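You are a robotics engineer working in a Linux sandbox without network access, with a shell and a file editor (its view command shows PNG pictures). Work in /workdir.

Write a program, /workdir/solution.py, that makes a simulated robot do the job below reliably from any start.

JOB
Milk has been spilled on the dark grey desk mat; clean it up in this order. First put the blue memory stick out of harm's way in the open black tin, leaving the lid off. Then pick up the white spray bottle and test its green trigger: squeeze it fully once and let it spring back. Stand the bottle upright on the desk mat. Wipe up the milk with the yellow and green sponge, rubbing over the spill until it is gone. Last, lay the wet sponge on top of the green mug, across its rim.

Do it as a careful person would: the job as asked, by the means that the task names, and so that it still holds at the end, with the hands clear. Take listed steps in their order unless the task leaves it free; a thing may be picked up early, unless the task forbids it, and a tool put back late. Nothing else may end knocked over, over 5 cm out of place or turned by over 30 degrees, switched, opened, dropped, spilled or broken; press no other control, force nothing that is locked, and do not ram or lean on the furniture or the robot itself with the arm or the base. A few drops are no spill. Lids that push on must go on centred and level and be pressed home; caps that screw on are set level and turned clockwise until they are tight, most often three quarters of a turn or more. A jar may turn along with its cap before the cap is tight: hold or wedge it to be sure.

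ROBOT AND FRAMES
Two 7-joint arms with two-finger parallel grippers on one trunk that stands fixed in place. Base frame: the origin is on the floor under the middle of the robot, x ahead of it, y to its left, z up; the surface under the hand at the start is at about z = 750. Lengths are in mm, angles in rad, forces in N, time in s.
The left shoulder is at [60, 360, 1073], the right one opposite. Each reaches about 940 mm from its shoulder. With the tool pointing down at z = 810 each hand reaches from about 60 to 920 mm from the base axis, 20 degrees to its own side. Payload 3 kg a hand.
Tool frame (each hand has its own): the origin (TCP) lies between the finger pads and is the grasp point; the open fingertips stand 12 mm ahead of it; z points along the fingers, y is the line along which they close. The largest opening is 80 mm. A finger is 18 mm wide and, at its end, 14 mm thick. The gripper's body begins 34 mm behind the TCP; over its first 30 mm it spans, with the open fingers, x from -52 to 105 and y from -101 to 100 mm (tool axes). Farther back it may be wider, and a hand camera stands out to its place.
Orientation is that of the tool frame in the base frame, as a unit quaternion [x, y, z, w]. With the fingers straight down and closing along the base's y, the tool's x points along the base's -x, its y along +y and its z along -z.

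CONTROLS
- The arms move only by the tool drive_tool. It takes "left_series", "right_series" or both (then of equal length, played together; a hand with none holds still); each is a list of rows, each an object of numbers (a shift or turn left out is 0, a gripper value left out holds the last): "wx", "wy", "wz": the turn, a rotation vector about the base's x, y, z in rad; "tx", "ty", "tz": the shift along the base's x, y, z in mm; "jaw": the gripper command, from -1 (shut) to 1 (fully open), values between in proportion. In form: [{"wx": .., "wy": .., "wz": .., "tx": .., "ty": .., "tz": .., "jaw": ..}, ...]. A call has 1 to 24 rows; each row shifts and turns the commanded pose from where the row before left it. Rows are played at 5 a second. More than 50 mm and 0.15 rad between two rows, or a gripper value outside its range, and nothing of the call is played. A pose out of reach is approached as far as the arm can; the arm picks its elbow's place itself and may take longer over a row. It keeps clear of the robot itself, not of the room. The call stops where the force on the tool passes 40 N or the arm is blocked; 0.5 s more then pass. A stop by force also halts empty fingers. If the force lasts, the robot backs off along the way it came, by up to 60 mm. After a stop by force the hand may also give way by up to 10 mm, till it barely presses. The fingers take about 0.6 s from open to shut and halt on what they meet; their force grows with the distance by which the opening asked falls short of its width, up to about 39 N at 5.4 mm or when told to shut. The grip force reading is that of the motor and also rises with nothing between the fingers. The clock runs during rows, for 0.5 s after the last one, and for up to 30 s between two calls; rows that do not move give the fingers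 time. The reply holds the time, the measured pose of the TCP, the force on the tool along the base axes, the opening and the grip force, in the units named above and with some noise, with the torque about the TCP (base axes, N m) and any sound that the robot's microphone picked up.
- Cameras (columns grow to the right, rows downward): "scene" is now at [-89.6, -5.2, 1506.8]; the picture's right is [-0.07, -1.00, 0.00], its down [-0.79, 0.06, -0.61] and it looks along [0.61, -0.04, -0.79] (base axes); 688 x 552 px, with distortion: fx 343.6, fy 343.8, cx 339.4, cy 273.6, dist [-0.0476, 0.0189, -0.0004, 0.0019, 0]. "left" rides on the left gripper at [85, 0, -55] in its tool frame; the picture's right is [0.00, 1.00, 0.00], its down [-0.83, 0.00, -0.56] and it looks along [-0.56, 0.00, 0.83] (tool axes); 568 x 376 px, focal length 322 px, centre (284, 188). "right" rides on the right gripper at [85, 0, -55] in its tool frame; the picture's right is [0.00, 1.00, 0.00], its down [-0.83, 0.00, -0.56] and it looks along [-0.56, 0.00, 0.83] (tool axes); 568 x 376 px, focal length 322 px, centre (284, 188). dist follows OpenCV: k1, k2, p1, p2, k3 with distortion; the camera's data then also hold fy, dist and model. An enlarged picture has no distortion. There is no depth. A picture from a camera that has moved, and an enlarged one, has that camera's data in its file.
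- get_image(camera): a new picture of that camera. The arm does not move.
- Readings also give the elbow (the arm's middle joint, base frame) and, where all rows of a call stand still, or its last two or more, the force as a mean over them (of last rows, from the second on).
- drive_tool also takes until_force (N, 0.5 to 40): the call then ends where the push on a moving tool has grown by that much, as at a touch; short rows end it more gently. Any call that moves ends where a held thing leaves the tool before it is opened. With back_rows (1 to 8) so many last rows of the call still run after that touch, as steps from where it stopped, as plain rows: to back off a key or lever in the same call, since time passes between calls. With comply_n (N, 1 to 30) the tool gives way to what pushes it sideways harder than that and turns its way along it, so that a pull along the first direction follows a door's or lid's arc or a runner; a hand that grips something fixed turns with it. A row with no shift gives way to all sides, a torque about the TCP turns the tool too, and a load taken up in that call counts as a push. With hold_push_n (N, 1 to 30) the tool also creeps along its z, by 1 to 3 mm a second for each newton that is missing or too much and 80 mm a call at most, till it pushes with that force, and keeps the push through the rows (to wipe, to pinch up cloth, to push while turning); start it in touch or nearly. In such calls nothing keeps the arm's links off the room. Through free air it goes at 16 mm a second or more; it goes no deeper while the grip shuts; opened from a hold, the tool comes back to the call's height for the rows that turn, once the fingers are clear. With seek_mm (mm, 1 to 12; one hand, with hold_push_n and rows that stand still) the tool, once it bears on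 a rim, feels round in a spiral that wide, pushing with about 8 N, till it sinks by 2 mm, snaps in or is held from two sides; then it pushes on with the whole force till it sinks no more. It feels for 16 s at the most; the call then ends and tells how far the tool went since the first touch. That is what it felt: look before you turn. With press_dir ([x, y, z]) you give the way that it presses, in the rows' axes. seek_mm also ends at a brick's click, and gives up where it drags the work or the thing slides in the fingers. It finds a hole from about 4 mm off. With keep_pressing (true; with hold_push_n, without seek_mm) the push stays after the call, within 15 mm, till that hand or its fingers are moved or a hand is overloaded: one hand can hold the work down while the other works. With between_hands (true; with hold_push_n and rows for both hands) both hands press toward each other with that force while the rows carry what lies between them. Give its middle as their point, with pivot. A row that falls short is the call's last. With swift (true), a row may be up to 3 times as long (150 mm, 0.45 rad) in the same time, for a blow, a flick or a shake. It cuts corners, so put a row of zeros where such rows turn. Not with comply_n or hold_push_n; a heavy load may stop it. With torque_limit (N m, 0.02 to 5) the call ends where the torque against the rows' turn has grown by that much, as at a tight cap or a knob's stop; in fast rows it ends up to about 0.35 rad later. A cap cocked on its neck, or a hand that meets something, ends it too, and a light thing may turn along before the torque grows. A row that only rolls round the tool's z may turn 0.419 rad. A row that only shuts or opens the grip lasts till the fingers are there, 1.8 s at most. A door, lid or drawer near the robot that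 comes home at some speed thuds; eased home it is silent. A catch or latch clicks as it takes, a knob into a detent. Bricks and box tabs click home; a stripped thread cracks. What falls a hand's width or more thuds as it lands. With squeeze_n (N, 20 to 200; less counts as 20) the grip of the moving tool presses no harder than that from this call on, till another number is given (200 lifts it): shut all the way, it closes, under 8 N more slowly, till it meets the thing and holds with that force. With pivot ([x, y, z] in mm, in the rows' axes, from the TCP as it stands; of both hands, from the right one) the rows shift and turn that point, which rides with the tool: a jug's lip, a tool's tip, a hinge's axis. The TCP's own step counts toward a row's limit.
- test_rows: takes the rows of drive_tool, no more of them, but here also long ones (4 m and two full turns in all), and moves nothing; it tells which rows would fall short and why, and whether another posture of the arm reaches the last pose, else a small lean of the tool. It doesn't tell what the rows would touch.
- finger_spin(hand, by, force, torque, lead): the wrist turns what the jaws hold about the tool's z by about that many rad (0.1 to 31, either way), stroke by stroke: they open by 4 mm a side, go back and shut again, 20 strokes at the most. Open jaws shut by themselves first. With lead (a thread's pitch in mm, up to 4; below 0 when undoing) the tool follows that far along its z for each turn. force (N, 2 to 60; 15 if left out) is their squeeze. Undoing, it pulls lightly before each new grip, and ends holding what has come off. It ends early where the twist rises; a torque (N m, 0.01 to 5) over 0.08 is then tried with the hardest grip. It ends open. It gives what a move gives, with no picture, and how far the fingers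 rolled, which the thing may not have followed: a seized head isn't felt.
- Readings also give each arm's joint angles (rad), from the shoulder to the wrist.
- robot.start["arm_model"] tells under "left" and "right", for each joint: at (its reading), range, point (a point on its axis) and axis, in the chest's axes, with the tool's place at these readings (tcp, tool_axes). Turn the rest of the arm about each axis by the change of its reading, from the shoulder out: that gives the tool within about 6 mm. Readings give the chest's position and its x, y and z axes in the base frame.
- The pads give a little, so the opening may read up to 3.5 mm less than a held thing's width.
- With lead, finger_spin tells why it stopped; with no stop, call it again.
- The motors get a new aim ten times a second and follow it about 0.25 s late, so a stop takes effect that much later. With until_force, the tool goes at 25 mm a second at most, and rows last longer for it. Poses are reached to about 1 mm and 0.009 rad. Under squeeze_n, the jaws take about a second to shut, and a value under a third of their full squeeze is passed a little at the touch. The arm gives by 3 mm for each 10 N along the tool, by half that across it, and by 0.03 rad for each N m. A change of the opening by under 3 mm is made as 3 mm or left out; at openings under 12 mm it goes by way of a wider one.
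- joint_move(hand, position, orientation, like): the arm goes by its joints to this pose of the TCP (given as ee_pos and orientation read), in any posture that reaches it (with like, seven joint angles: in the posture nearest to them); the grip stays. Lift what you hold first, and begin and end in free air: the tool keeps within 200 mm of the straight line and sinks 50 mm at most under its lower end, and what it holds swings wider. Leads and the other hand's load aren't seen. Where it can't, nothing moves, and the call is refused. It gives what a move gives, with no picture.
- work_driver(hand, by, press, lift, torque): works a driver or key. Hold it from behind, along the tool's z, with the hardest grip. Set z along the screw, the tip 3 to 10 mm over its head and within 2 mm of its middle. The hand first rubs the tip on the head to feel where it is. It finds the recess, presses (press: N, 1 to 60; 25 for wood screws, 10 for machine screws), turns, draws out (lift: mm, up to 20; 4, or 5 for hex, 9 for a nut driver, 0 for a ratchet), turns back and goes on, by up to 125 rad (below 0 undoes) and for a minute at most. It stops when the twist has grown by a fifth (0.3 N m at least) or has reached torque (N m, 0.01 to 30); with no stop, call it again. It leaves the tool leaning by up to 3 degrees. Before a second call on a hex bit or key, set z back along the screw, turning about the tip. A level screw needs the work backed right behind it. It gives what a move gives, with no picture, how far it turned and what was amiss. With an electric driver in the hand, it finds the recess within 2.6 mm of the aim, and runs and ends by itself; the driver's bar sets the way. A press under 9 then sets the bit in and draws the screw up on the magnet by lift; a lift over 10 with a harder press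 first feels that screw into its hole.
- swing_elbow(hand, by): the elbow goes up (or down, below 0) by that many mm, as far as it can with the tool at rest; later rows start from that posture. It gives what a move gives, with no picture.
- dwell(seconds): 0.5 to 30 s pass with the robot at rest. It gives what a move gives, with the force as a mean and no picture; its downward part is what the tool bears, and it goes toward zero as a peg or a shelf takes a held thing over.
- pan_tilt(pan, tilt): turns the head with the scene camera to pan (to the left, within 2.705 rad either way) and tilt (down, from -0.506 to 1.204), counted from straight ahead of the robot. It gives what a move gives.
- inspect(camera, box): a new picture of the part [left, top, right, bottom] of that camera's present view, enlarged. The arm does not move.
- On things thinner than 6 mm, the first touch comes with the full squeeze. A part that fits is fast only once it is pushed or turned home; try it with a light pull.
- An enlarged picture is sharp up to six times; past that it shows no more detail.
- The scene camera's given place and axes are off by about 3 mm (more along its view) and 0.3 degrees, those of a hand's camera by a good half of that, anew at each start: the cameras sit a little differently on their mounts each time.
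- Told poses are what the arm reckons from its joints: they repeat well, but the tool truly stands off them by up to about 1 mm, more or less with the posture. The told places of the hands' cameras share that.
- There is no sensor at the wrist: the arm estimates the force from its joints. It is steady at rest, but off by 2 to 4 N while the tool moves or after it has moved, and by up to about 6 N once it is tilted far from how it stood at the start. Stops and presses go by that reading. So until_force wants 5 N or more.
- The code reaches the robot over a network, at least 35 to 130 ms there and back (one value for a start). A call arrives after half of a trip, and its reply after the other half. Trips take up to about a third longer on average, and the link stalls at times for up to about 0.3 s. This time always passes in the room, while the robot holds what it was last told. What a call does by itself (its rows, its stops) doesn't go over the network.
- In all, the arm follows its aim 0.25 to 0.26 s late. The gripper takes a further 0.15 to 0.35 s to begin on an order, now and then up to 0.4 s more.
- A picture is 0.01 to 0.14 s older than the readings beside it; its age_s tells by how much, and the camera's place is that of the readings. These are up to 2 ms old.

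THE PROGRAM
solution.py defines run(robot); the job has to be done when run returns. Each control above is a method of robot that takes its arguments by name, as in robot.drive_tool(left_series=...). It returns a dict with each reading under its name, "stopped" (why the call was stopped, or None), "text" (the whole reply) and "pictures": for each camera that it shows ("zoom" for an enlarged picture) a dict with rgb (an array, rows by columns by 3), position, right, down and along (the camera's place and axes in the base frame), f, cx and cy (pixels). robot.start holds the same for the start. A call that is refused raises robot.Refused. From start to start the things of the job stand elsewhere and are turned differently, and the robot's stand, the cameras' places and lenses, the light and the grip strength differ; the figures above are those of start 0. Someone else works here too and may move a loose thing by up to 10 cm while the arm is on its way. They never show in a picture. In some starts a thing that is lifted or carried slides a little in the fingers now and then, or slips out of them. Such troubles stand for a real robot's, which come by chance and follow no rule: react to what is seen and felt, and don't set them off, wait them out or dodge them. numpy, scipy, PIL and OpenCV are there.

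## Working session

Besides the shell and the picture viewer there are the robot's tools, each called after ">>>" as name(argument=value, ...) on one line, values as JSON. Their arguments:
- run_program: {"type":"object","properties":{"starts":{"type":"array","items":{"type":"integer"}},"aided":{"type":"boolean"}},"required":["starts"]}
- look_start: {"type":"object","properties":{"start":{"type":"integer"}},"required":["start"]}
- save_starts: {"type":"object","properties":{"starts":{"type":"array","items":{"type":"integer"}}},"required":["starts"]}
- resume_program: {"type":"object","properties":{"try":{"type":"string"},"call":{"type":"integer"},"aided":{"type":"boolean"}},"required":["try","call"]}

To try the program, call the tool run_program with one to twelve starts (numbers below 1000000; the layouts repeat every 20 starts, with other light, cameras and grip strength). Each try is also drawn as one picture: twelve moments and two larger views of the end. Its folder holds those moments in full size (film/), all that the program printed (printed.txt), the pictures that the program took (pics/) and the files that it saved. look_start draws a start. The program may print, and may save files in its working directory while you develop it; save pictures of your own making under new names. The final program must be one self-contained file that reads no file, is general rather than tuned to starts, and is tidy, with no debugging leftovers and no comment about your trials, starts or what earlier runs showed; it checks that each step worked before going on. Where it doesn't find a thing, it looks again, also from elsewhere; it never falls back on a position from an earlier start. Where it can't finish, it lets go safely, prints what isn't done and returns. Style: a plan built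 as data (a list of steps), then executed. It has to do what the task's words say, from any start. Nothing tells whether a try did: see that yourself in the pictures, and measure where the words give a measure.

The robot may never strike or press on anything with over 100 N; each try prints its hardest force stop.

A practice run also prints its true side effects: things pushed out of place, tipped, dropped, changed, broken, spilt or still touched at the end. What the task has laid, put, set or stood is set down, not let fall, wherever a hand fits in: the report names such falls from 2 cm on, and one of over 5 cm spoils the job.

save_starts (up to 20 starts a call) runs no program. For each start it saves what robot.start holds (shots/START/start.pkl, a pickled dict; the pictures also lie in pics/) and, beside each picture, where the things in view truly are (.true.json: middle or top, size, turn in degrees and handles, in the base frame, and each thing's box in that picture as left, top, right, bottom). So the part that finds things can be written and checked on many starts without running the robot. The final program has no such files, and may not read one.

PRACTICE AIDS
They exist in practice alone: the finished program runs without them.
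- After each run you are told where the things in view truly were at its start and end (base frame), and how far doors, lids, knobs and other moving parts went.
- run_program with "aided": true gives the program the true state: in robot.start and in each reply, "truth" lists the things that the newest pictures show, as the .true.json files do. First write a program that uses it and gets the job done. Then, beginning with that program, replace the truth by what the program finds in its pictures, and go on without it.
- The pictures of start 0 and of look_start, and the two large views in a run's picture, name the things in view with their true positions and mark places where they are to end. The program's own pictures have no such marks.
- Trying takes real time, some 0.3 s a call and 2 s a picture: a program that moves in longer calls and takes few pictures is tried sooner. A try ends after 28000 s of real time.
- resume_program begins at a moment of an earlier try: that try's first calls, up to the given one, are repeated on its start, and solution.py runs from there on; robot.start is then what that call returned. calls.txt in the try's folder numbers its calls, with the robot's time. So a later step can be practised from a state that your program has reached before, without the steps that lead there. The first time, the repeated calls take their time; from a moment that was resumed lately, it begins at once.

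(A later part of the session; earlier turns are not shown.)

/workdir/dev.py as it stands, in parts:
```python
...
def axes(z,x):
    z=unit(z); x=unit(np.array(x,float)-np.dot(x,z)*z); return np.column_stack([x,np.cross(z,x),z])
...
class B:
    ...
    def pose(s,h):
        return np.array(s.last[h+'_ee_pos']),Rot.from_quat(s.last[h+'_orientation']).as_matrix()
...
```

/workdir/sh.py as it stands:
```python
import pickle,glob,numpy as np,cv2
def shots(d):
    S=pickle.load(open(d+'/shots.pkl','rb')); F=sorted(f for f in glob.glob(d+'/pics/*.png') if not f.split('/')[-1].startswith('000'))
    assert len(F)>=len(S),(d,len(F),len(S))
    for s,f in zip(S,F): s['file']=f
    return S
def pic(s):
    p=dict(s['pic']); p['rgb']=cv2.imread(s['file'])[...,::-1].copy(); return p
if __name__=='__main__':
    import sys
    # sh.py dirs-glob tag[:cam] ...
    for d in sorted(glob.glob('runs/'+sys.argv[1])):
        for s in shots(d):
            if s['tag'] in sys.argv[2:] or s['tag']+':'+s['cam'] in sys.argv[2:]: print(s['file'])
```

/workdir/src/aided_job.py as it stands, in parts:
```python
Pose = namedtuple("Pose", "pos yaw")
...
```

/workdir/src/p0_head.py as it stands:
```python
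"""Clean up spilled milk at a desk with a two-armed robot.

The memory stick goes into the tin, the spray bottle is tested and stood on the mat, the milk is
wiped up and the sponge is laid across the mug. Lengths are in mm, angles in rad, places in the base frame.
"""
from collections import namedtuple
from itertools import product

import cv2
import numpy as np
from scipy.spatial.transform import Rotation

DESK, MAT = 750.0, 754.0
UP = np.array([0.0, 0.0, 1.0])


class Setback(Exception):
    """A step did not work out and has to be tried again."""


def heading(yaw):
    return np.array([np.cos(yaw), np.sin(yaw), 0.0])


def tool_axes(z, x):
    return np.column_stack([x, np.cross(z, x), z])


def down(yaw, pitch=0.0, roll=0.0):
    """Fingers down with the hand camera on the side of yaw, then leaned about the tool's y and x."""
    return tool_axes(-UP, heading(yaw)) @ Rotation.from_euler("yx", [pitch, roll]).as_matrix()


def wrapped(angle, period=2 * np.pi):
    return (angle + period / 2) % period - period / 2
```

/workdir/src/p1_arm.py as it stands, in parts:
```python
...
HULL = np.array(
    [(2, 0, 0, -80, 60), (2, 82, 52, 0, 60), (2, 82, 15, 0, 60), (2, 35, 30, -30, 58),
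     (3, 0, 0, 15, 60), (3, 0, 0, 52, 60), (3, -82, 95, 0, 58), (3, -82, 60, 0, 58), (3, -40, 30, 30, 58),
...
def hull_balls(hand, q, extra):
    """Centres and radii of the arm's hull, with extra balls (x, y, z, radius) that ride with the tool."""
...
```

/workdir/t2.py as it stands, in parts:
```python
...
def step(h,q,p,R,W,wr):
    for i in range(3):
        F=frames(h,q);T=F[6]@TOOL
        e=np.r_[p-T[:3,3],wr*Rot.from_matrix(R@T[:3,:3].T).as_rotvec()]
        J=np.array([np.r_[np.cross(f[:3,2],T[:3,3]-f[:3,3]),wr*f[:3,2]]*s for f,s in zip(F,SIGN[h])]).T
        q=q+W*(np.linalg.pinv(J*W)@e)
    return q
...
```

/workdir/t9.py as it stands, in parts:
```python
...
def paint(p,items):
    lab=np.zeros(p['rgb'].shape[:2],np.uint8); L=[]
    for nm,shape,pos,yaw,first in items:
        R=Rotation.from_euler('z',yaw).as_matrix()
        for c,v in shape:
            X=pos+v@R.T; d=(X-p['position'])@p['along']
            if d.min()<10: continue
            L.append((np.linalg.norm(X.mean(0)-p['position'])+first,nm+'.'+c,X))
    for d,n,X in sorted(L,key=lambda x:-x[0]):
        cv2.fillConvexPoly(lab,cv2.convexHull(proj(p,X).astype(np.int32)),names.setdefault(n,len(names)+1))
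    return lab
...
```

View /workdir/viz/a.png

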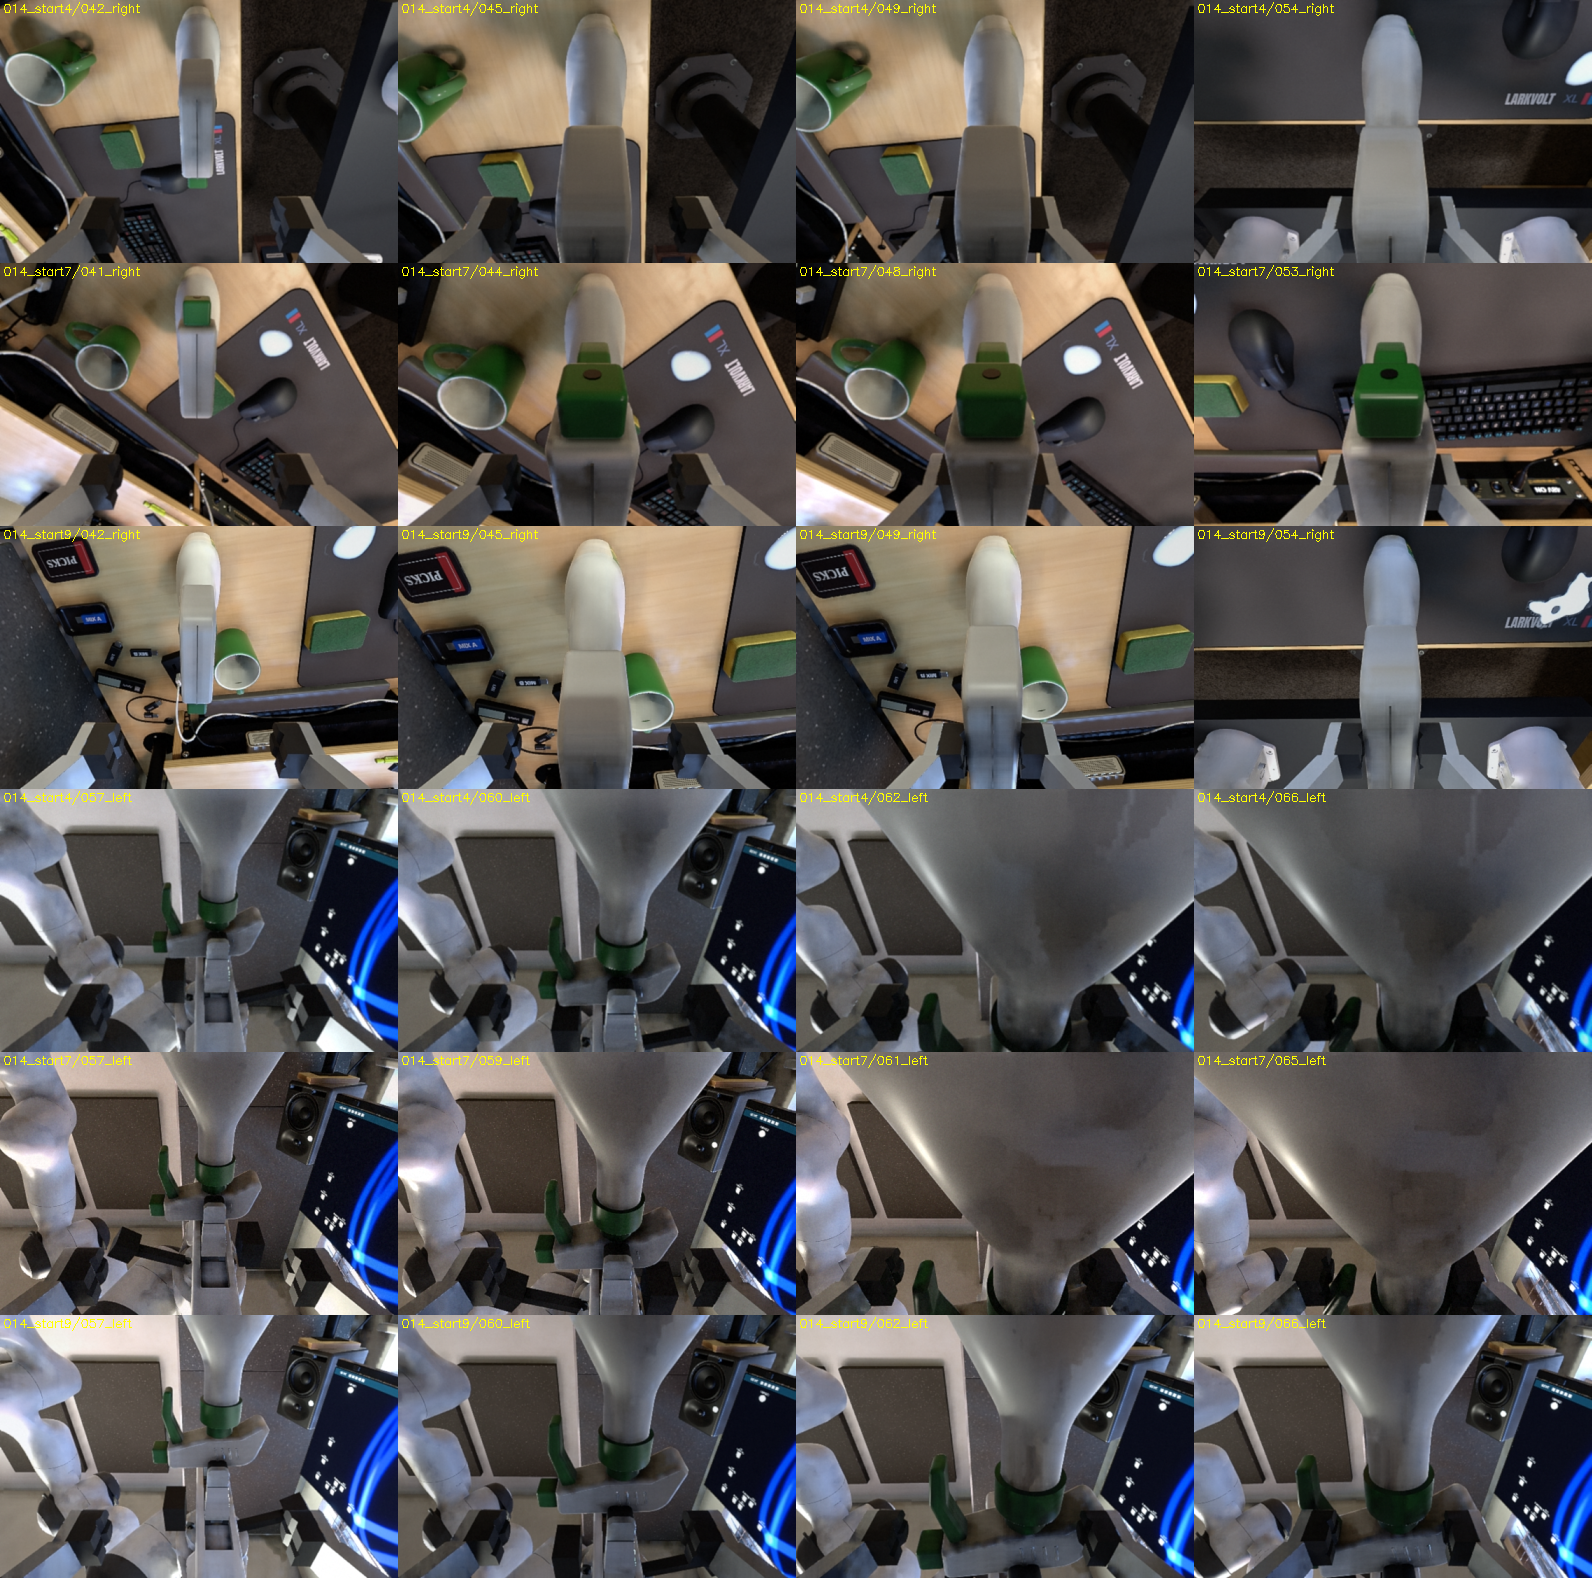

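View /workdir/viz/b.png

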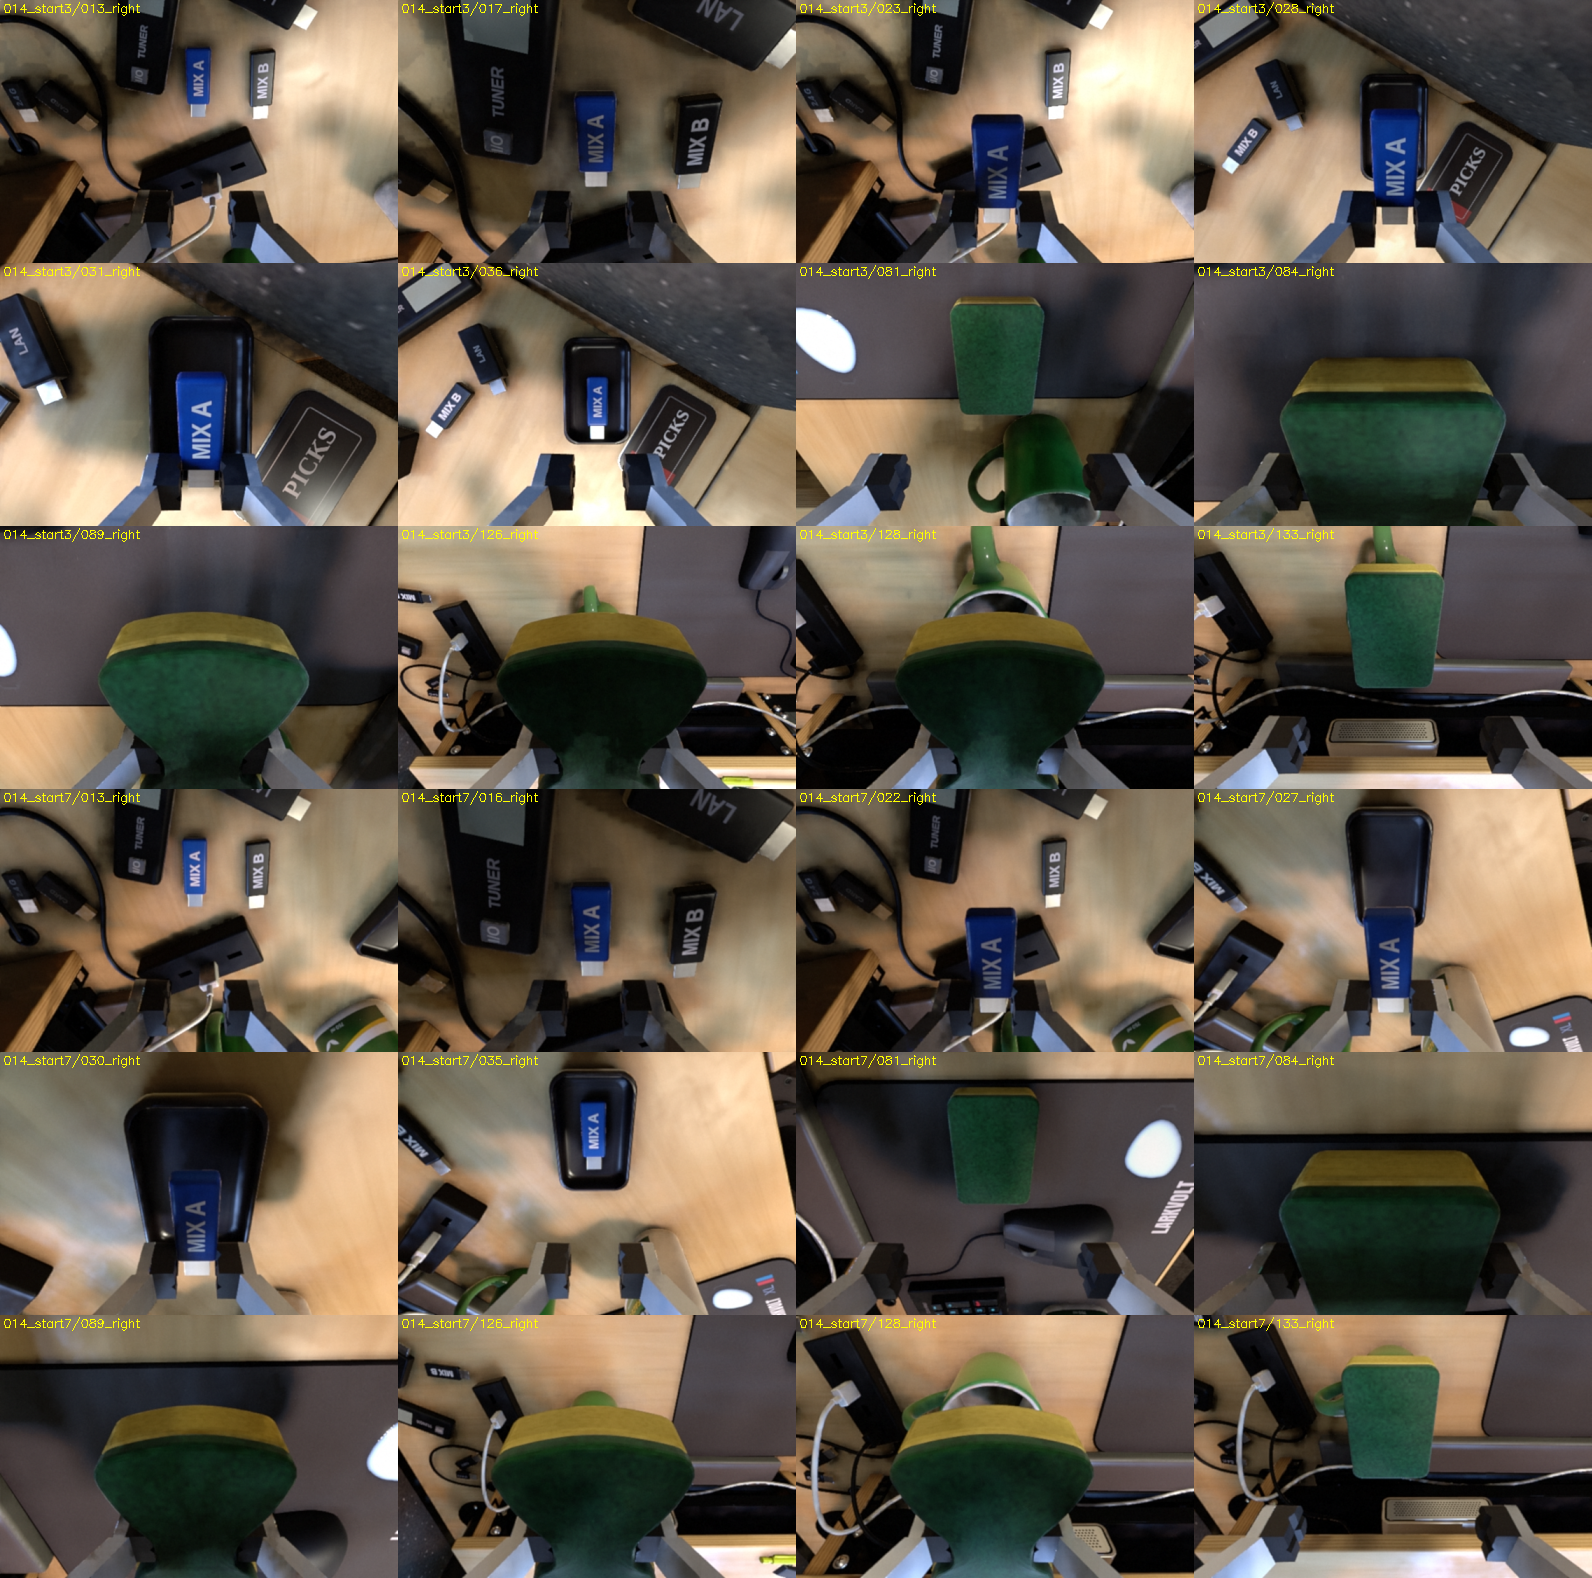

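```bash
cd /workdir && cat > src/p2a_models.py <<'EOF'


# ---------------------------------------------------------------- what the things look like

def brick(x, y, z):
    return np.array(list(product(x, y, z)), float)


def ring(z, half_x, half_y=None, power=1.0):
    """A level outline: an ellipse, or with a power under one a rounded rectangle."""
    angle = np.linspace(0, 2 * np.pi, 16, endpoint=False)
    c, s = np.cos(angle), np.sin(angle)
    return np.c_[half_x * np.sign(c) * abs(c) ** power, (half_y or half_x) * np.sign(s) * abs(s) ** power, 0 * c + z]


def slab(profile, half_y):
    return np.array([(x, y, z) for x, z in profile for y in (-half_y, half_y)], float)


def rounded(z, half_x, half_y, radius):
    angle = np.radians([a + b for a in (0, 90, 180, 270) for b in (1, 30, 60, 89)])
    c, s = np.cos(angle), np.sin(angle)
    return np.c_[np.sign(c) * (half_x - radius) + radius * c, np.sign(s) * (half_y - radius) + radius * s, 0 * c + z]


def fingers(opening):
    tip = brick((-10, 10), (0, 16), (-9, 13))
    root = np.r_[brick((-10, 10), (3, 17), (-6,)), brick((-12, 12), (8, 30), (-36,))]
    return [("", (part + (0, opening / 2, 0)) * (1, side, 1)) for part in (tip, root) for side in (-1, 1)]


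# A shape is a list of convex parts (colour, corner points). Its origin is the middle of its foot;
# x points to the stick's plug, the bottle's nozzle and the mug's handle.
BALL = np.r_[ring(0, 1), ring(0.7, 0.7), ring(-0.7, 0.7), [UP, -UP]]
STICK = [("blue", brick((-28, 16), (-9, 9), (0, 8))), ("steel", brick((16, 28), (-6, 6), (1.7, 6.3)))]
TIN = [("wood", rounded(0, 59, 41.5, 22)), ("black", np.r_[rounded(0, 45, 27.5, 11), rounded(17, 47, 29.5, 12)])]
COLLAR = [("green", np.r_[ring(209, 17), ring(228, 17)]), ("green", np.r_[ring(228, 11), ring(238, 11)])]
NOZZLE = [("green", brick((44, 56.5), (-7.7, 7.7), (253, 267.5)))]
TRIGGER = [("green", slab([(31, 245), (40, 247), (46, 221), (39, 219)], 7)),
           ("green", slab([(39, 219), (46, 221), (44, 201), (38, 201)], 7))]
BOTTLE = COLLAR + NOZZLE + TRIGGER + [
    ("label", np.r_[ring(4, 52, 28, 0.75), ring(95, 53, 29, 0.75)]),
    ("white", np.r_[ring(95, 53, 29, 0.75), ring(118, 50, 27, 0.8), ring(180, 14)]),
    ("white", np.r_[ring(180, 14), ring(209, 14)]),
    ("white", slab([(-39, 230), (-35, 228), (-18, 239), (-18, 266), (-27, 265), (-33, 257)], 11.5)),
    ("white", slab([(-18, 239), (0, 239), (44, 248), (44, 267), (41, 270), (-18, 266)], 11.5))]
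MUG = [("green", np.r_[ring(2, 37), ring(95, 39)]), ("grey", ring(95, 38)),
       ("green", slab([(38, 73), (38, 82), (68, 78), (62, 71)], 6)),
       ("green", slab([(68, 78), (62, 71), (64, 42), (77, 55), (70, 34)], 6)),
       ("green", slab([(64, 42), (70, 34), (38, 20), (38, 29)], 6))]
SPONGE = [("sponge", np.r_[rounded(0, 45, 30, 6), rounded(32, 45, 30, 6)])]
# The mat's front right corner, with the bare desk along it and the red bar of the mat's logo.
CORNER = [("wood", brick((-11, 200), (-30, 0), (0,))), ("wood", brick((-11, 0), (0, 300), (0,))),
          ("mat", brick((0, 200), (0, 25), (4,))), ("mat", brick((0, 20), (25, 300), (4,))),
          ("red", brick((25, 50), (30, 38), (4,)))]
EOF
cat > src/p2b_sight.py <<'EOF'


# ---------------------------------------------------------------- seeing

def colour_evidence(rgb):
    """For each colour a map of how much each pixel speaks for it (up to 1) or against it."""
    def all_of(*terms):
        return np.clip(np.min(terms, 0), -1, 1)

    r, g, b = cv2.split(np.log(cv2.GaussianBlur(rgb.astype(np.float32), (0, 0), 0.7) + 8))
    light, warm, lush = (r + g + b) / 3, r - b, g - (r + b) / 2
    green = all_of((lush - 0.13) / 0.08, (g - r - 0.07) / 0.08)
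    sponge = np.maximum(green, all_of((lush - 0.22) / 0.08, (light - 3.5) / 0.3))
    wood = all_of((warm - 0.2) / 0.1, (light - 3.7) / 0.25, -sponge, (0.6 - (r - g)) / 0.1)
    red = all_of((r - g - 0.5) / 0.15, (b - g + 0.15) / 0.1)
    grey = all_of((0.27 - abs(warm)) / 0.1, -green)
    white = all_of(grey, np.interp(light, (3.5, 4.0, 4.5, 4.9), (-1, -0.1, 0.1, 1)).astype(np.float32))
    blue = all_of((-warm - 0.6) / 0.2, (b - g - 0.3) / 0.1)
    return {"green": green, "sponge": sponge, "wood": wood, "red": 4 * red, "grey": grey, "white": white,
            "label": np.maximum(white, sponge), "blue": np.maximum(blue, np.minimum(white, 0)),
            "steel": all_of(-wood, -blue, (light - 3.9) / 0.4), "mat": -wood,
            "black": all_of(-wood, -sponge, np.maximum(0, (4.9 - light) / 0.3)) - 8 * np.maximum(red, 0)}


class View:
    """A picture with its camera, and what stands in the way in it."""

    def __init__(self, picture):
        self.rgb, self.eye, self.focus = picture["rgb"], np.array(picture["position"]), picture["f"]
        self.axes = np.array([picture["right"], picture["down"], picture["along"]])
        self.centre = np.array([picture["cx"], picture["cy"]]) - 0.5
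        self.evidence = colour_evidence(self.rgb)
        self.hidden_from = np.full(self.rgb.shape[:2], 1e5, np.float32)

    def project(self, points):
        """The pixels of points, and their depths."""
        local = (points - self.eye) @ self.axes.T
        depth = np.maximum(local[..., 2], 5)
        return self.centre + self.focus * local[..., :2] / depth[..., None], depth

    def outlines(self, parts):
        """Colour, outline in sixteenths of a pixel and distance of each part, from back to front."""
        found = []
        for colour, points in parts:
            pixels, depth = self.project(points)
            distance = np.inf if colour == "wood" else np.linalg.norm(points.mean(0) - self.eye)
            if depth.min() > 5:
                found.append((colour, cv2.convexHull((16 * pixels).astype(np.int32)), distance))
        return sorted(found, key=lambda part: -part[2])

    def behind(self, parts):
        """The same view with these parts standing in the way."""
        view, cover = copy(self), self.hidden_from.copy()
        for _, outline, distance in self.outlines(parts):
            if np.isfinite(distance):
                cv2.fillConvexPoly(cover, outline, distance, shift=4)
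        view.hidden_from = np.minimum(self.hidden_from, cv2.erode(cover, np.ones((5, 5))))
        return view

    def sample(self, image, points):
        """What an image shows at a table of points; zero where they are out of sight."""
        pixels = self.project(points)[0].astype(np.float32)
        seen = cv2.remap(self.hidden_from, pixels, None, cv2.INTER_NEAREST) > np.linalg.norm(points - self.eye, axis=-1)
        return cv2.remap(image, pixels, None, cv2.INTER_LINEAR) * seen

    def rate(self, parts):
        """The evidence for parts being where they are said to be, and their area in sight, both in square mm."""
        outlines = self.outlines(parts)
        if not outlines:
            return np.zeros(2)
        corners = np.vstack([outline[:, 0] for _, outline, _ in outlines]) // 16
        low, high = (np.clip(end, 0, self.rgb.shape[1::-1]) for end in (corners.min(0), corners.max(0) + 2))
        if (low >= high).any():
            return np.zeros(2)
        window, colours = np.s_[low[1]:high[1], low[0]:high[0]], sorted({part[0] for part in outlines})
        labels = np.zeros((high - low)[::-1], np.uint8)
        for colour, outline, _ in outlines:
            cv2.fillConvexPoly(labels, outline - 16 * low, colours.index(colour) + 1, shift=4)
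        middle = np.vstack([points for _, points in parts]).mean(0)
        labels *= self.hidden_from[window] > np.linalg.norm(middle - self.eye)
        total = np.zeros(2)
        for number, colour in enumerate(colours):
            inside = (labels == number + 1).view(np.uint8)
            total += cv2.countNonZero(inside) * np.array([cv2.mean(self.evidence[colour][window], inside)[0], 1])
        return total * (self.project(middle)[1] / self.focus) ** 2


def placed(shape, pose):
    return [(colour, pose.apply(points)) for colour, points in shape]


def rating(views, shape, pose):
    parts = placed(shape, pose)
    return sum(view.rate(parts) for view in views)


def refine(views, shape, pose, freedoms, pivot=None, effort=40):
    """The pose near a given one that fits the views best. Freedoms are steps (shift, turn) that it may take."""
    def shifted(amounts):
        return pose.moved(amounts @ freedoms, pose.pos if pivot is None else pivot)

    count = len(freedoms)
    simplex = np.r_[np.zeros((1, count)), np.eye(count)]
    best = minimize(lambda amounts: -rating(views, shape, shifted(amounts))[0], simplex[0], method="Nelder-Mead",
                    options=dict(initial_simplex=simplex, maxfev=effort * count, xatol=0.02, fatol=np.inf))
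    return shifted(best.x)


def likely_poses(views, shape, low, high, spacing, yaws, count):
    """Poses on a level grid from low to high whose parts fall on the right colours, unlike one another."""
    x, y = np.meshgrid(*(np.arange(low[i], high[i] + 1, spacing) for i in (0, 1)))
    grid = np.c_[x.ravel(), y.ravel(), np.full(x.size, low[2])]
    merit = np.zeros((len(yaws), len(grid)))
    for (colour, points), (turn, yaw) in product(shape, enumerate(yaws)):
        probes = points[np.linspace(0, len(points) - 1, 7).astype(int)]
        if colour != "wood":
            probes = points.mean(0) + 0.6 * (np.r_[probes, [points.mean(0)]] - points.mean(0))
        weight = np.prod(np.sort(np.ptp(points, axis=0))[1:]) ** 0.5
        for view in views:
            table = grid[:, None] + level((0, 0, 0), yaw).apply(probes)
            merit[turn] += weight * view.sample(view.evidence[colour], table).mean(1)
    poses = []
    for _ in range(count):
        turn, cell = np.unravel_index(merit.argmax(), merit.shape)
        poses.append(level(grid[cell], yaws[turn]))
        alike = np.ix_(abs(wrapped(yaws - yaws[turn])) < 0.7, np.linalg.norm(grid - grid[cell], axis=1) < 3.5 * spacing)
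        merit[alike] = -np.inf
    return poses
EOF
python - <<'EOF'
import re
s=open('/workdir/src/p0_head.py').read()
s=s.replace('''from collections import namedtuple
from itertools import product
''','''from collections import namedtuple
from copy import copy
from itertools import product
''').replace('''from scipy.spatial.transform''','''from scipy.optimize import minimize
from scipy.spatial.transform''')
s=s.replace('''def heading(yaw):''','''class Pose(namedtuple("Pose", "pos rot")):
    """Where a thing or a tool is, and its axes as the columns of rot."""

    @property
    def yaw(self):
        return np.arctan2(self.rot[1, 0], self.rot[0, 0])

    def apply(self, points):
        return self.pos + np.asarray(points) @ self.rot.T

    def compose(self, other):
        return Pose(self.apply(other.pos), self.rot @ other.rot)

    def inverse(self):
        return Pose(-self.pos @ self.rot, self.rot.T)

    def moved(self, step, pivot):
        """This pose turned about a pivot by the last three numbers of step and shifted by the first three."""
        turn = cv2.Rodrigues(np.array(step[3:], float))[0]
        return Pose(pivot + turn @ (self.pos - pivot) + step[:3], turn @ self.rot)


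def level(pos, yaw=0.0):
    return Pose(np.array(pos, float), tool_axes(UP, heading(yaw)))


def heading(yaw):''')
open('/workdir/src/p0_head.py','w').write(s)
s=open('/workdir/src/p1_arm.py').read()
s=s.replace('''    [(2, 0, 0, -80, 60), (2, 82''','''    [(1, 0, 0, 0, 85), (2, 0, 0, -230, 65), (2, 0, 0, -155, 62),
     (2, 0, 0, -80, 60), (2, 82''')
open('/workdir/src/p1_arm.py','w').write(s)
EOF
cat > ev.py <<'EOF'
import sys,time; sys.path.insert(0,'/workdir')
exec(''.join(open('/workdir/src/%s.py'%n).read() for n in ('p0_head','p1_arm','p2a_models','p2b_sight')))
from sh import *
np.set_printoptions(precision=1,suppress=True,linewidth=170)
def tool(s,h): return Pose(np.array(s['read'][h+'_ee_pos']),Rotation.from_quat(s['read'][h+'_orientation']).as_matrix())
def view(s):
    v=View(pic(s)); parts=[]
    for h in ('left','right'):
        c,r=hull_balls(h,s['read'][h+'_joint angles'],[])
        parts+=[('',a+1.1*b*BALL) for a,b in zip(c,r)]+placed(fingers(s['read'][h+'_gripper_width']),tool(s,h))
    return v.behind(parts)
def draw(v,parts,k=1,im=None,col=(255,0,255)):
    if im is None:
        im=v.rgb.copy(); im[v.hidden_from<1e4]=im[v.hidden_from<1e4]*0.6+(60,0,0)
        im=cv2.resize(im,None,fx=k,fy=k,interpolation=cv2.INTER_CUBIC)
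    for c,o,d in v.outlines(parts): cv2.polylines(im,[((o+8)*k-8).astype(np.int32)],True,col,1,cv2.LINE_AA,4)
    return im
def mont(ims,cols,f='viz/a.png',sc=1):
    H=max(i.shape[0] for i in ims);W=max(i.shape[1] for i in ims); rows=-(-len(ims)//cols)
    M=np.zeros((rows*H,cols*W,3),np.uint8)
    for k,i in enumerate(ims): M[k//cols*H:k//cols*H+i.shape[0],k%cols*W:k%cols*W+i.shape[1]]=i
    cv2.imwrite(f,cv2.resize(M[...,::-1],None,fx=sc,fy=sc,interpolation=cv2.INTER_AREA))
SHAPES=dict(bottle=BOTTLE,mug=MUG,sponge=SPONGE,tin=TIN,stick=STICK)
OLD=sorted(glob.glob('runs/014_*')+glob.glob('runs/013_start[1256]')+glob.glob('runs/011_start0'))
EOF
cat > t10.py <<'EOF'
from ev import *
ims=[]
for d in OLD[-2:]:
    S=shots(d)
    for tag,cam in (('surveyzoom','scene'),('survey','right')):
        s=[s for s in S if s['tag']==tag and s['cam']==cam][0]; v=view(s)
        parts=placed(CORNER,level(s['corner']+(0,0,750)))
        for n,sh in SHAPES.items(): parts+=placed(sh,level(*s['known'][n]))
        ims.append(draw(v,parts))
        e=v.evidence
        g=lambda k:((np.clip(e[k],-1,1)+1)*127).astype(np.uint8)
        ims.append(np.dstack([g('wood'),g('sponge'),g('blue')])); ims.append(np.dstack([g('red'),g('white'),g('black')]))
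mont(ims,3,sc=0.75)
EOF
python t10.py
```

```text
(no output)
```

View /workdir/viz/a.png

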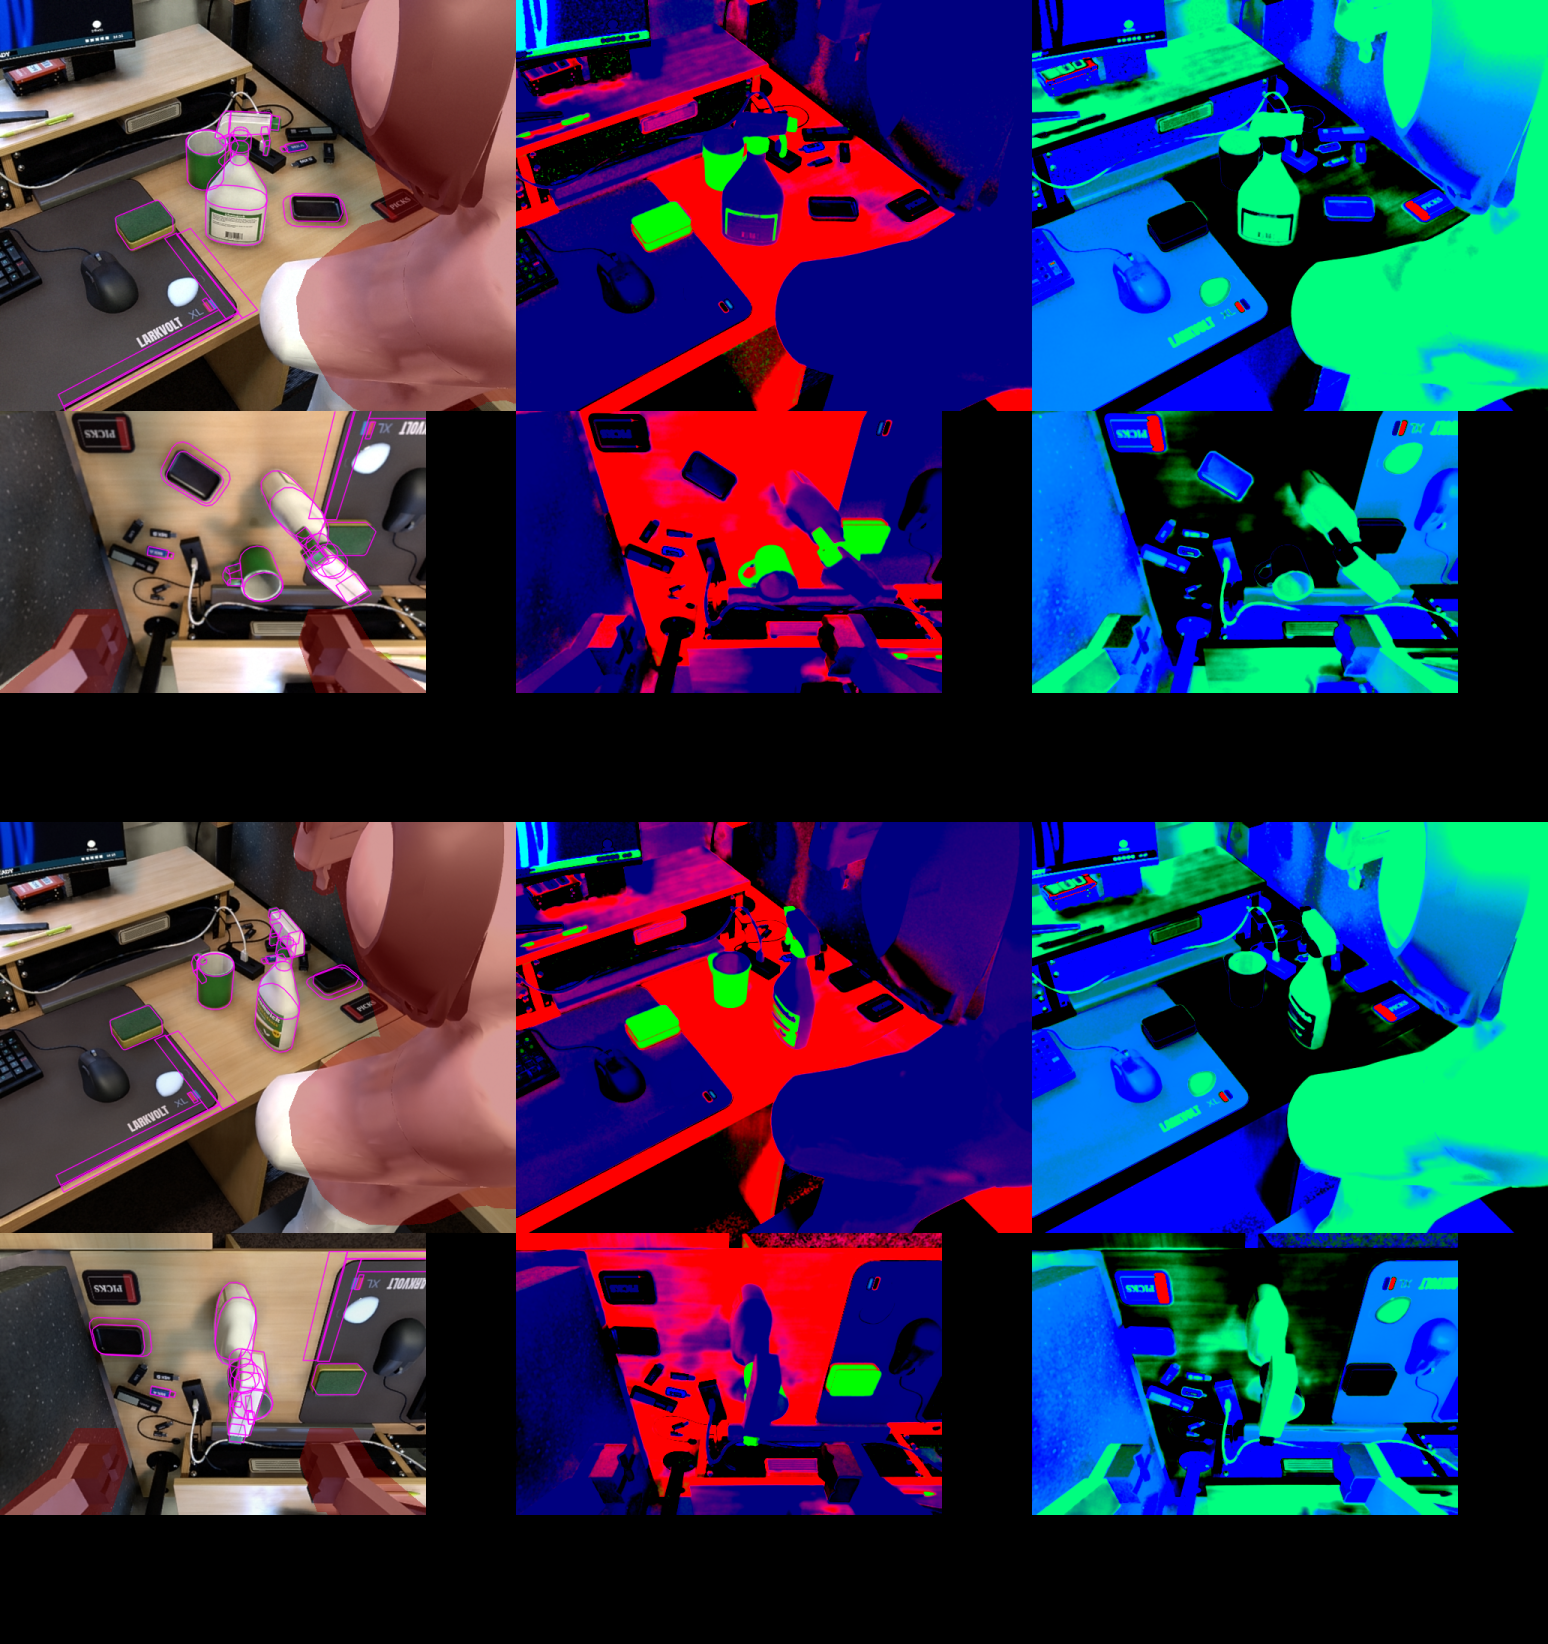

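```bash
cd /workdir && python - <<'EOF'
s=open('src/p1_arm.py').read()
s=s.replace('[(1, 0, 0, 0, 85), (2','[(1, 0, 0, -65, 64), (1, 0, 0, 0, 72), (1, 0, 0, 65, 64), (2')
open('src/p1_arm.py','w').write(s)
s=open('src/p2b_sight.py').read()
s=s.replace('''def colour_evidence(rgb):''','''def colour_evidence(levels):''').replace('''cv2.split(np.log(cv2.GaussianBlur(rgb.astype(np.float32), (0, 0), 0.7) + 8))''','cv2.split(levels)')
s=s.replace('''        self.evidence = colour_evidence(self.rgb)
''','''        levels = np.log(cv2.GaussianBlur(self.rgb.astype(np.float32), (0, 0), 0.7) + 8)
        self.evidence = colour_evidence(levels)
        steps = [abs(np.roll(levels, -1, axis) - levels).max(2) for axis in (0, 1)]
        self.edges = [cv2.GaussianBlur(np.tanh(step / EDGE_STEP), (0, 0), 1.0) for step in steps]
''')
s=s.replace('''        labels *= self.hidden_from[window] > np.linalg.norm(middle - self.eye)
        total = np.zeros(2)
        for number, colour in enumerate(colours):
            inside = (labels == number + 1).view(np.uint8)
            total += cv2.countNonZero(inside) * np.array([cv2.mean(self.evidence[colour][window], inside)[0], 1])
        return total * (self.project(middle)[1] / self.focus) ** 2
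''','''        seen = self.hidden_from[window] > np.linalg.norm(middle - self.eye)
        pixel = self.project(middle)[1] / self.focus
        colour_fit = sum(summed(self.evidence[colour][window], (labels == number + 1) & seen)
                         for number, colour in enumerate(colours))
        labels *= np.isin(labels, [number + 1 for number, colour in enumerate(colours) if colour != "wood"])
        edge_fit = sum(summed(self.edges[axis][window], (np.roll(labels, -1, axis) != labels) & seen) for axis in (0, 1))
        return np.r_[colour_fit * pixel ** 2, edge_fit * pixel]
''').replace('return np.zeros(2)','return np.zeros(4)')
s=s.replace('''class View:''','''def summed(image, mask):
    """The sum of an image over a mask, and the size of the mask."""
    mask = mask.view(np.uint8)
    return cv2.countNonZero(mask) * np.array([cv2.mean(image, mask)[0], 1])


EDGE_STEP, EDGE_WEIGHT, EDGE_BIAS = 0.1, 10.0, 0.3


class View:''')
s=s.replace('''def refine(''','''def merit_of(views, shape, pose):
    colour, _, edge, length = rating(views, shape, pose)
    return colour + EDGE_WEIGHT * (edge - EDGE_BIAS * length)


def refine(''').replace('-rating(views, shape, shifted(amounts))[0]','-merit_of(views, shape, shifted(amounts))')
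s=s.replace('''        labels *= np.isin(labels, [number + 1 for number, colour in enumerate(colours) if colour != "wood"])
''','''        if colours[-1] == "wood":
            labels[labels == len(colours)] = 0
''').replace('(corners.min(0), corners.max(0) + 2)','(corners.min(0) - 1, corners.max(0) + 3)')
s+='''

def search(views, shape, low, high, spacing, yaws, guesses=(), count=8):
    """The standing pose between two corners that fits the views best."""
    freedoms = np.diag([spacing, spacing, 0, 0, 0, 0.2])[[0, 1, 5] if len(yaws) > 1 else [0, 1]]
    poses = [*guesses, *likely_poses(views, shape, low, high, spacing, yaws, count)]
    for keep, effort in ((3, 8), (1, 25)):
        poses = [refine(views, shape, pose, freedoms, effort=effort) for pose in poses]
        poses = sorted(poses, key=lambda pose: -merit_of(views, shape, pose))[:keep]
        freedoms = freedoms / 2
    return refine(views, shape, poses[0], freedoms)
'''
open('src/p2b_sight.py','w').write(s)
EOF
cat > t11.py <<'EOF'
from ev import *
import ev
for a in sys.argv[2:]: exec('ev.'+a)
YAWS=np.radians(np.arange(0,360,20))
SP=dict(bottle=12,mug=12,sponge=10,tin=8,stick=5)
PER=dict(bottle=2,mug=2,sponge=1,tin=1,stick=2)
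def err(n,p,t): return np.r_[(p.pos-t[0])[:2],np.degrees(wrapped(p.yaw-t[1],PER[n]*np.pi))]
def q(vs,sh,p):
    r=rating(vs,sh,p); return '%.2f %.2f %5.0f'%(r[0]/max(r[1],1),r[2]/max(r[3],1),r[1])
for d in OLD[int(sys.argv[1])::2]:
    S=shots(d); t0=time.time()
    ss=[[s for s in S if s['tag']==tag and s['cam']==cam][0] for tag,cam in (('surveyzoom','scene'),('survey','right'))]
    vs=[view(s) for s in ss]; s=ss[0]
    c=search(vs,CORNER,(150,-600,750),(600,-150,750),5,np.zeros(1)); print(d,'corner',c.pos[:2]-s['corner'][:2],q(vs,CORNER,c),'%.1f'%(time.time()-t0))
    for n,sh in SHAPES.items():
        t0=time.time(); z=4 if n=='sponge' else 0
        p=search(vs,sh,c.pos+(10,-460,z),c.pos+(400,400,z),SP[n],YAWS[:9*PER[n]])
        print('   %7s'%n,err(n,p,s['known'][n]),q(vs,sh,p),'%.1f'%(time.time()-t0))
        vs=[v.behind(placed(sh,p)) for v in vs]
EOF
export OMP_NUM_THREADS=1 OPENBLAS_NUM_THREADS=1; (python t11.py 0 > o0.txt & python t11.py 1 > o1.txt; wait); paste o0.txt o1.txt | column -t -s$'\t'
```

```text
bash: column: command not found
```

```bash
cd /workdir && pr -m -t -w 150 o0.txt o1.txt | expand
```

```text
runs/011_start0 corner [-3.7 -0.9] 0.80 0.48 33352 0.4                     runs/013_start1 corner [-2.8  0.5] 0.73 0.50 33361 0.4
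    bottle [1.9 1.1 0.3] 0.61 0.66 24972 0.9                                   bottle [ 0.4 -0.1  0.5] 0.83 0.65 28775 0.9
       mug [3.3 2.3 2.5] 0.79 0.71 18377 0.7                                      mug [-0.2  1.1 -2.6] 0.84 0.79 12969 0.6
    sponge [-0.6  3.8 -0.1] 0.83 0.77 10536 0.2                                sponge [-1.7  2.7 -0.5] 0.89 0.84  6369 0.2
       tin [ 1.8 -0.5 -0.3] 0.82 0.66 16239 0.4                                   tin [ 0.9 -0.1 -0.9] 0.77 0.69 11462 0.6
     stick [   4.1   -1.2 -175.3] 0.11 0.74  2160 1.2                           stick [-247.7  474.4 -165.4] 0.17 0.67  2366 1.3
runs/013_start2 corner [-4.7 -2.8] 0.64 0.44 29590 0.4                     runs/013_start5 corner [-6.3 -7.9] 0.75 0.50 31857 0.4
    bottle [-3.5  2.2  6.4] 0.75 0.53 24616 1.4                                bottle [-2.7 -3.4  0.2] 0.72 0.66 27784 1.3
       mug [-1.7  0.6  2.4] 0.74 0.68 19226 0.8                                   mug [ -1.9  -4.6 165.7] 0.82 0.80 16983 0.7
    sponge [-3.1  1.3 -0.3] 0.80 0.66 13633 0.3                                sponge [-5.5 -4.5 -1. ] 0.78 0.79  7421 0.2
       tin [ 0.1  1.2 -0.3] 0.81 0.74 10866 0.4                                   tin [-1.6 -4.2 -0.3] 0.80 0.70 15667 0.4
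     stick [-243.6  418.    28.9] 0.18 0.52  1586 1.1                           stick [-1.9 -4.2  6.3] 0.15 0.77  2146 1.3
runs/013_start6 corner [-1.2 -4.6] 0.70 0.45 27235 0.6                     runs/014_start10 corner [-3.4 -2.8] 0.73 0.48 31800 0.5
    bottle [-0.6 -0.5  1. ] 0.65 0.58 27280 1.0                                bottle [-2.4  1.2  0.6] 0.67 0.65 24700 1.0
       mug [   0.7   -0.6 -163.3] 0.75 0.72 17898 0.6                             mug [1.7 2.7 0.7] 0.70 0.68 13500 0.6
    sponge [-0.2 -3.9 -0.3] 0.83 0.80 10506 0.2                                sponge [-1.6 -0.6  0.2] 0.89 0.79  8217 0.2
       tin [ 0.1  0.2 -0. ] 0.83 0.79 14235 0.3                                   tin [-1.6  1.5  1. ] 0.82 0.76 16311 0.3
     stick [-239.8  396.4  172.2] 0.09 0.55  1492 0.8                           stick [-0.3 -0.4  3.8] 0.23 0.75  2148 0.7
runs/014_start13 corner [-1.5  3.6] 0.83 0.49 31842 0.4                    runs/014_start3 corner [-0.3 -4.4] 0.90 0.55 29422 0.4
    bottle [ 2.8  5.8 -0.1] 0.77 0.60 28129 0.9                                bottle [-0.3  1.6 -0.5] 0.58 0.65 21495 0.9
       mug [   0.9    5.3 -177.6] 0.84 0.75 13904 0.5                             mug [ 0.8 -2.3 -1.8] 0.78 0.80  9393 0.4
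    sponge [ 0.8  3.4 -0.1] 0.80 0.67 13726 0.2                                sponge [ 0.6 -1.5  1.4] 0.84 0.75 11043 0.2
       tin [1.1 2.3 1.2] 0.79 0.65 15762 0.3                                      tin [ 2.8 -3.5 -0.6] 0.75 0.76 14332 0.3
     stick [ 3.3 -1.1  4.8] 0.05 0.79  1973 1.0                                 stick [ 2.1 -0.9  4.6] 0.20 0.82  1744 1.2
runs/014_start4 corner [ 0.8 -0.1] 0.85 0.47 31487 0.5                     runs/014_start7 corner [-3.7 -4.6] 0.86 0.47 28864 0.5
    bottle [ 3.7  3.2 -0.8] 0.80 0.60 30147 1.1                                bottle [-1.9 -1.1  0.1] 0.82 0.65 25829 1.0
       mug [  5.1   2.2 165.9] 0.86 0.77 17904 0.5                                mug [-2.  -3.5  1.5] 0.81 0.77 16312 0.5
    sponge [ 2.8  4.7 -0.1] 0.86 0.78  7258 0.2                                sponge [-3.3 -2.1  0.9] 0.87 0.74 11182 0.2
       tin [ 4.5  0.5 -0.5] 0.82 0.63 14441 0.3                                   tin [-2.6 -1.9  1.2] 0.79 0.71 16711 0.4
     stick [-233.1  404.8 -149.8] 0.12 0.47  2448 1.1                           stick [-236.   395.8 -155.6] 0.13 0.44  2456 1.2
runs/014_start9 corner [ 1.8 -5.8] 0.88 0.53 33789 0.7                     
    bottle [ 3.6 -1.8 -0.3] 0.76 0.68 24049 1.0                            
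       mug [ 6.1 -2.8 -3.3] 0.83 0.83 10043 0.4                            
    sponge [ 2.9 -2.2  0.5] 0.89 0.79 13615 0.1                            
       tin [ 4.5 -3.3  2.9] 0.84 0.76 15079 0.3                            
     stick [-240.3  378.1  175.1] 0.01 0.46  2254 1.1                      
```

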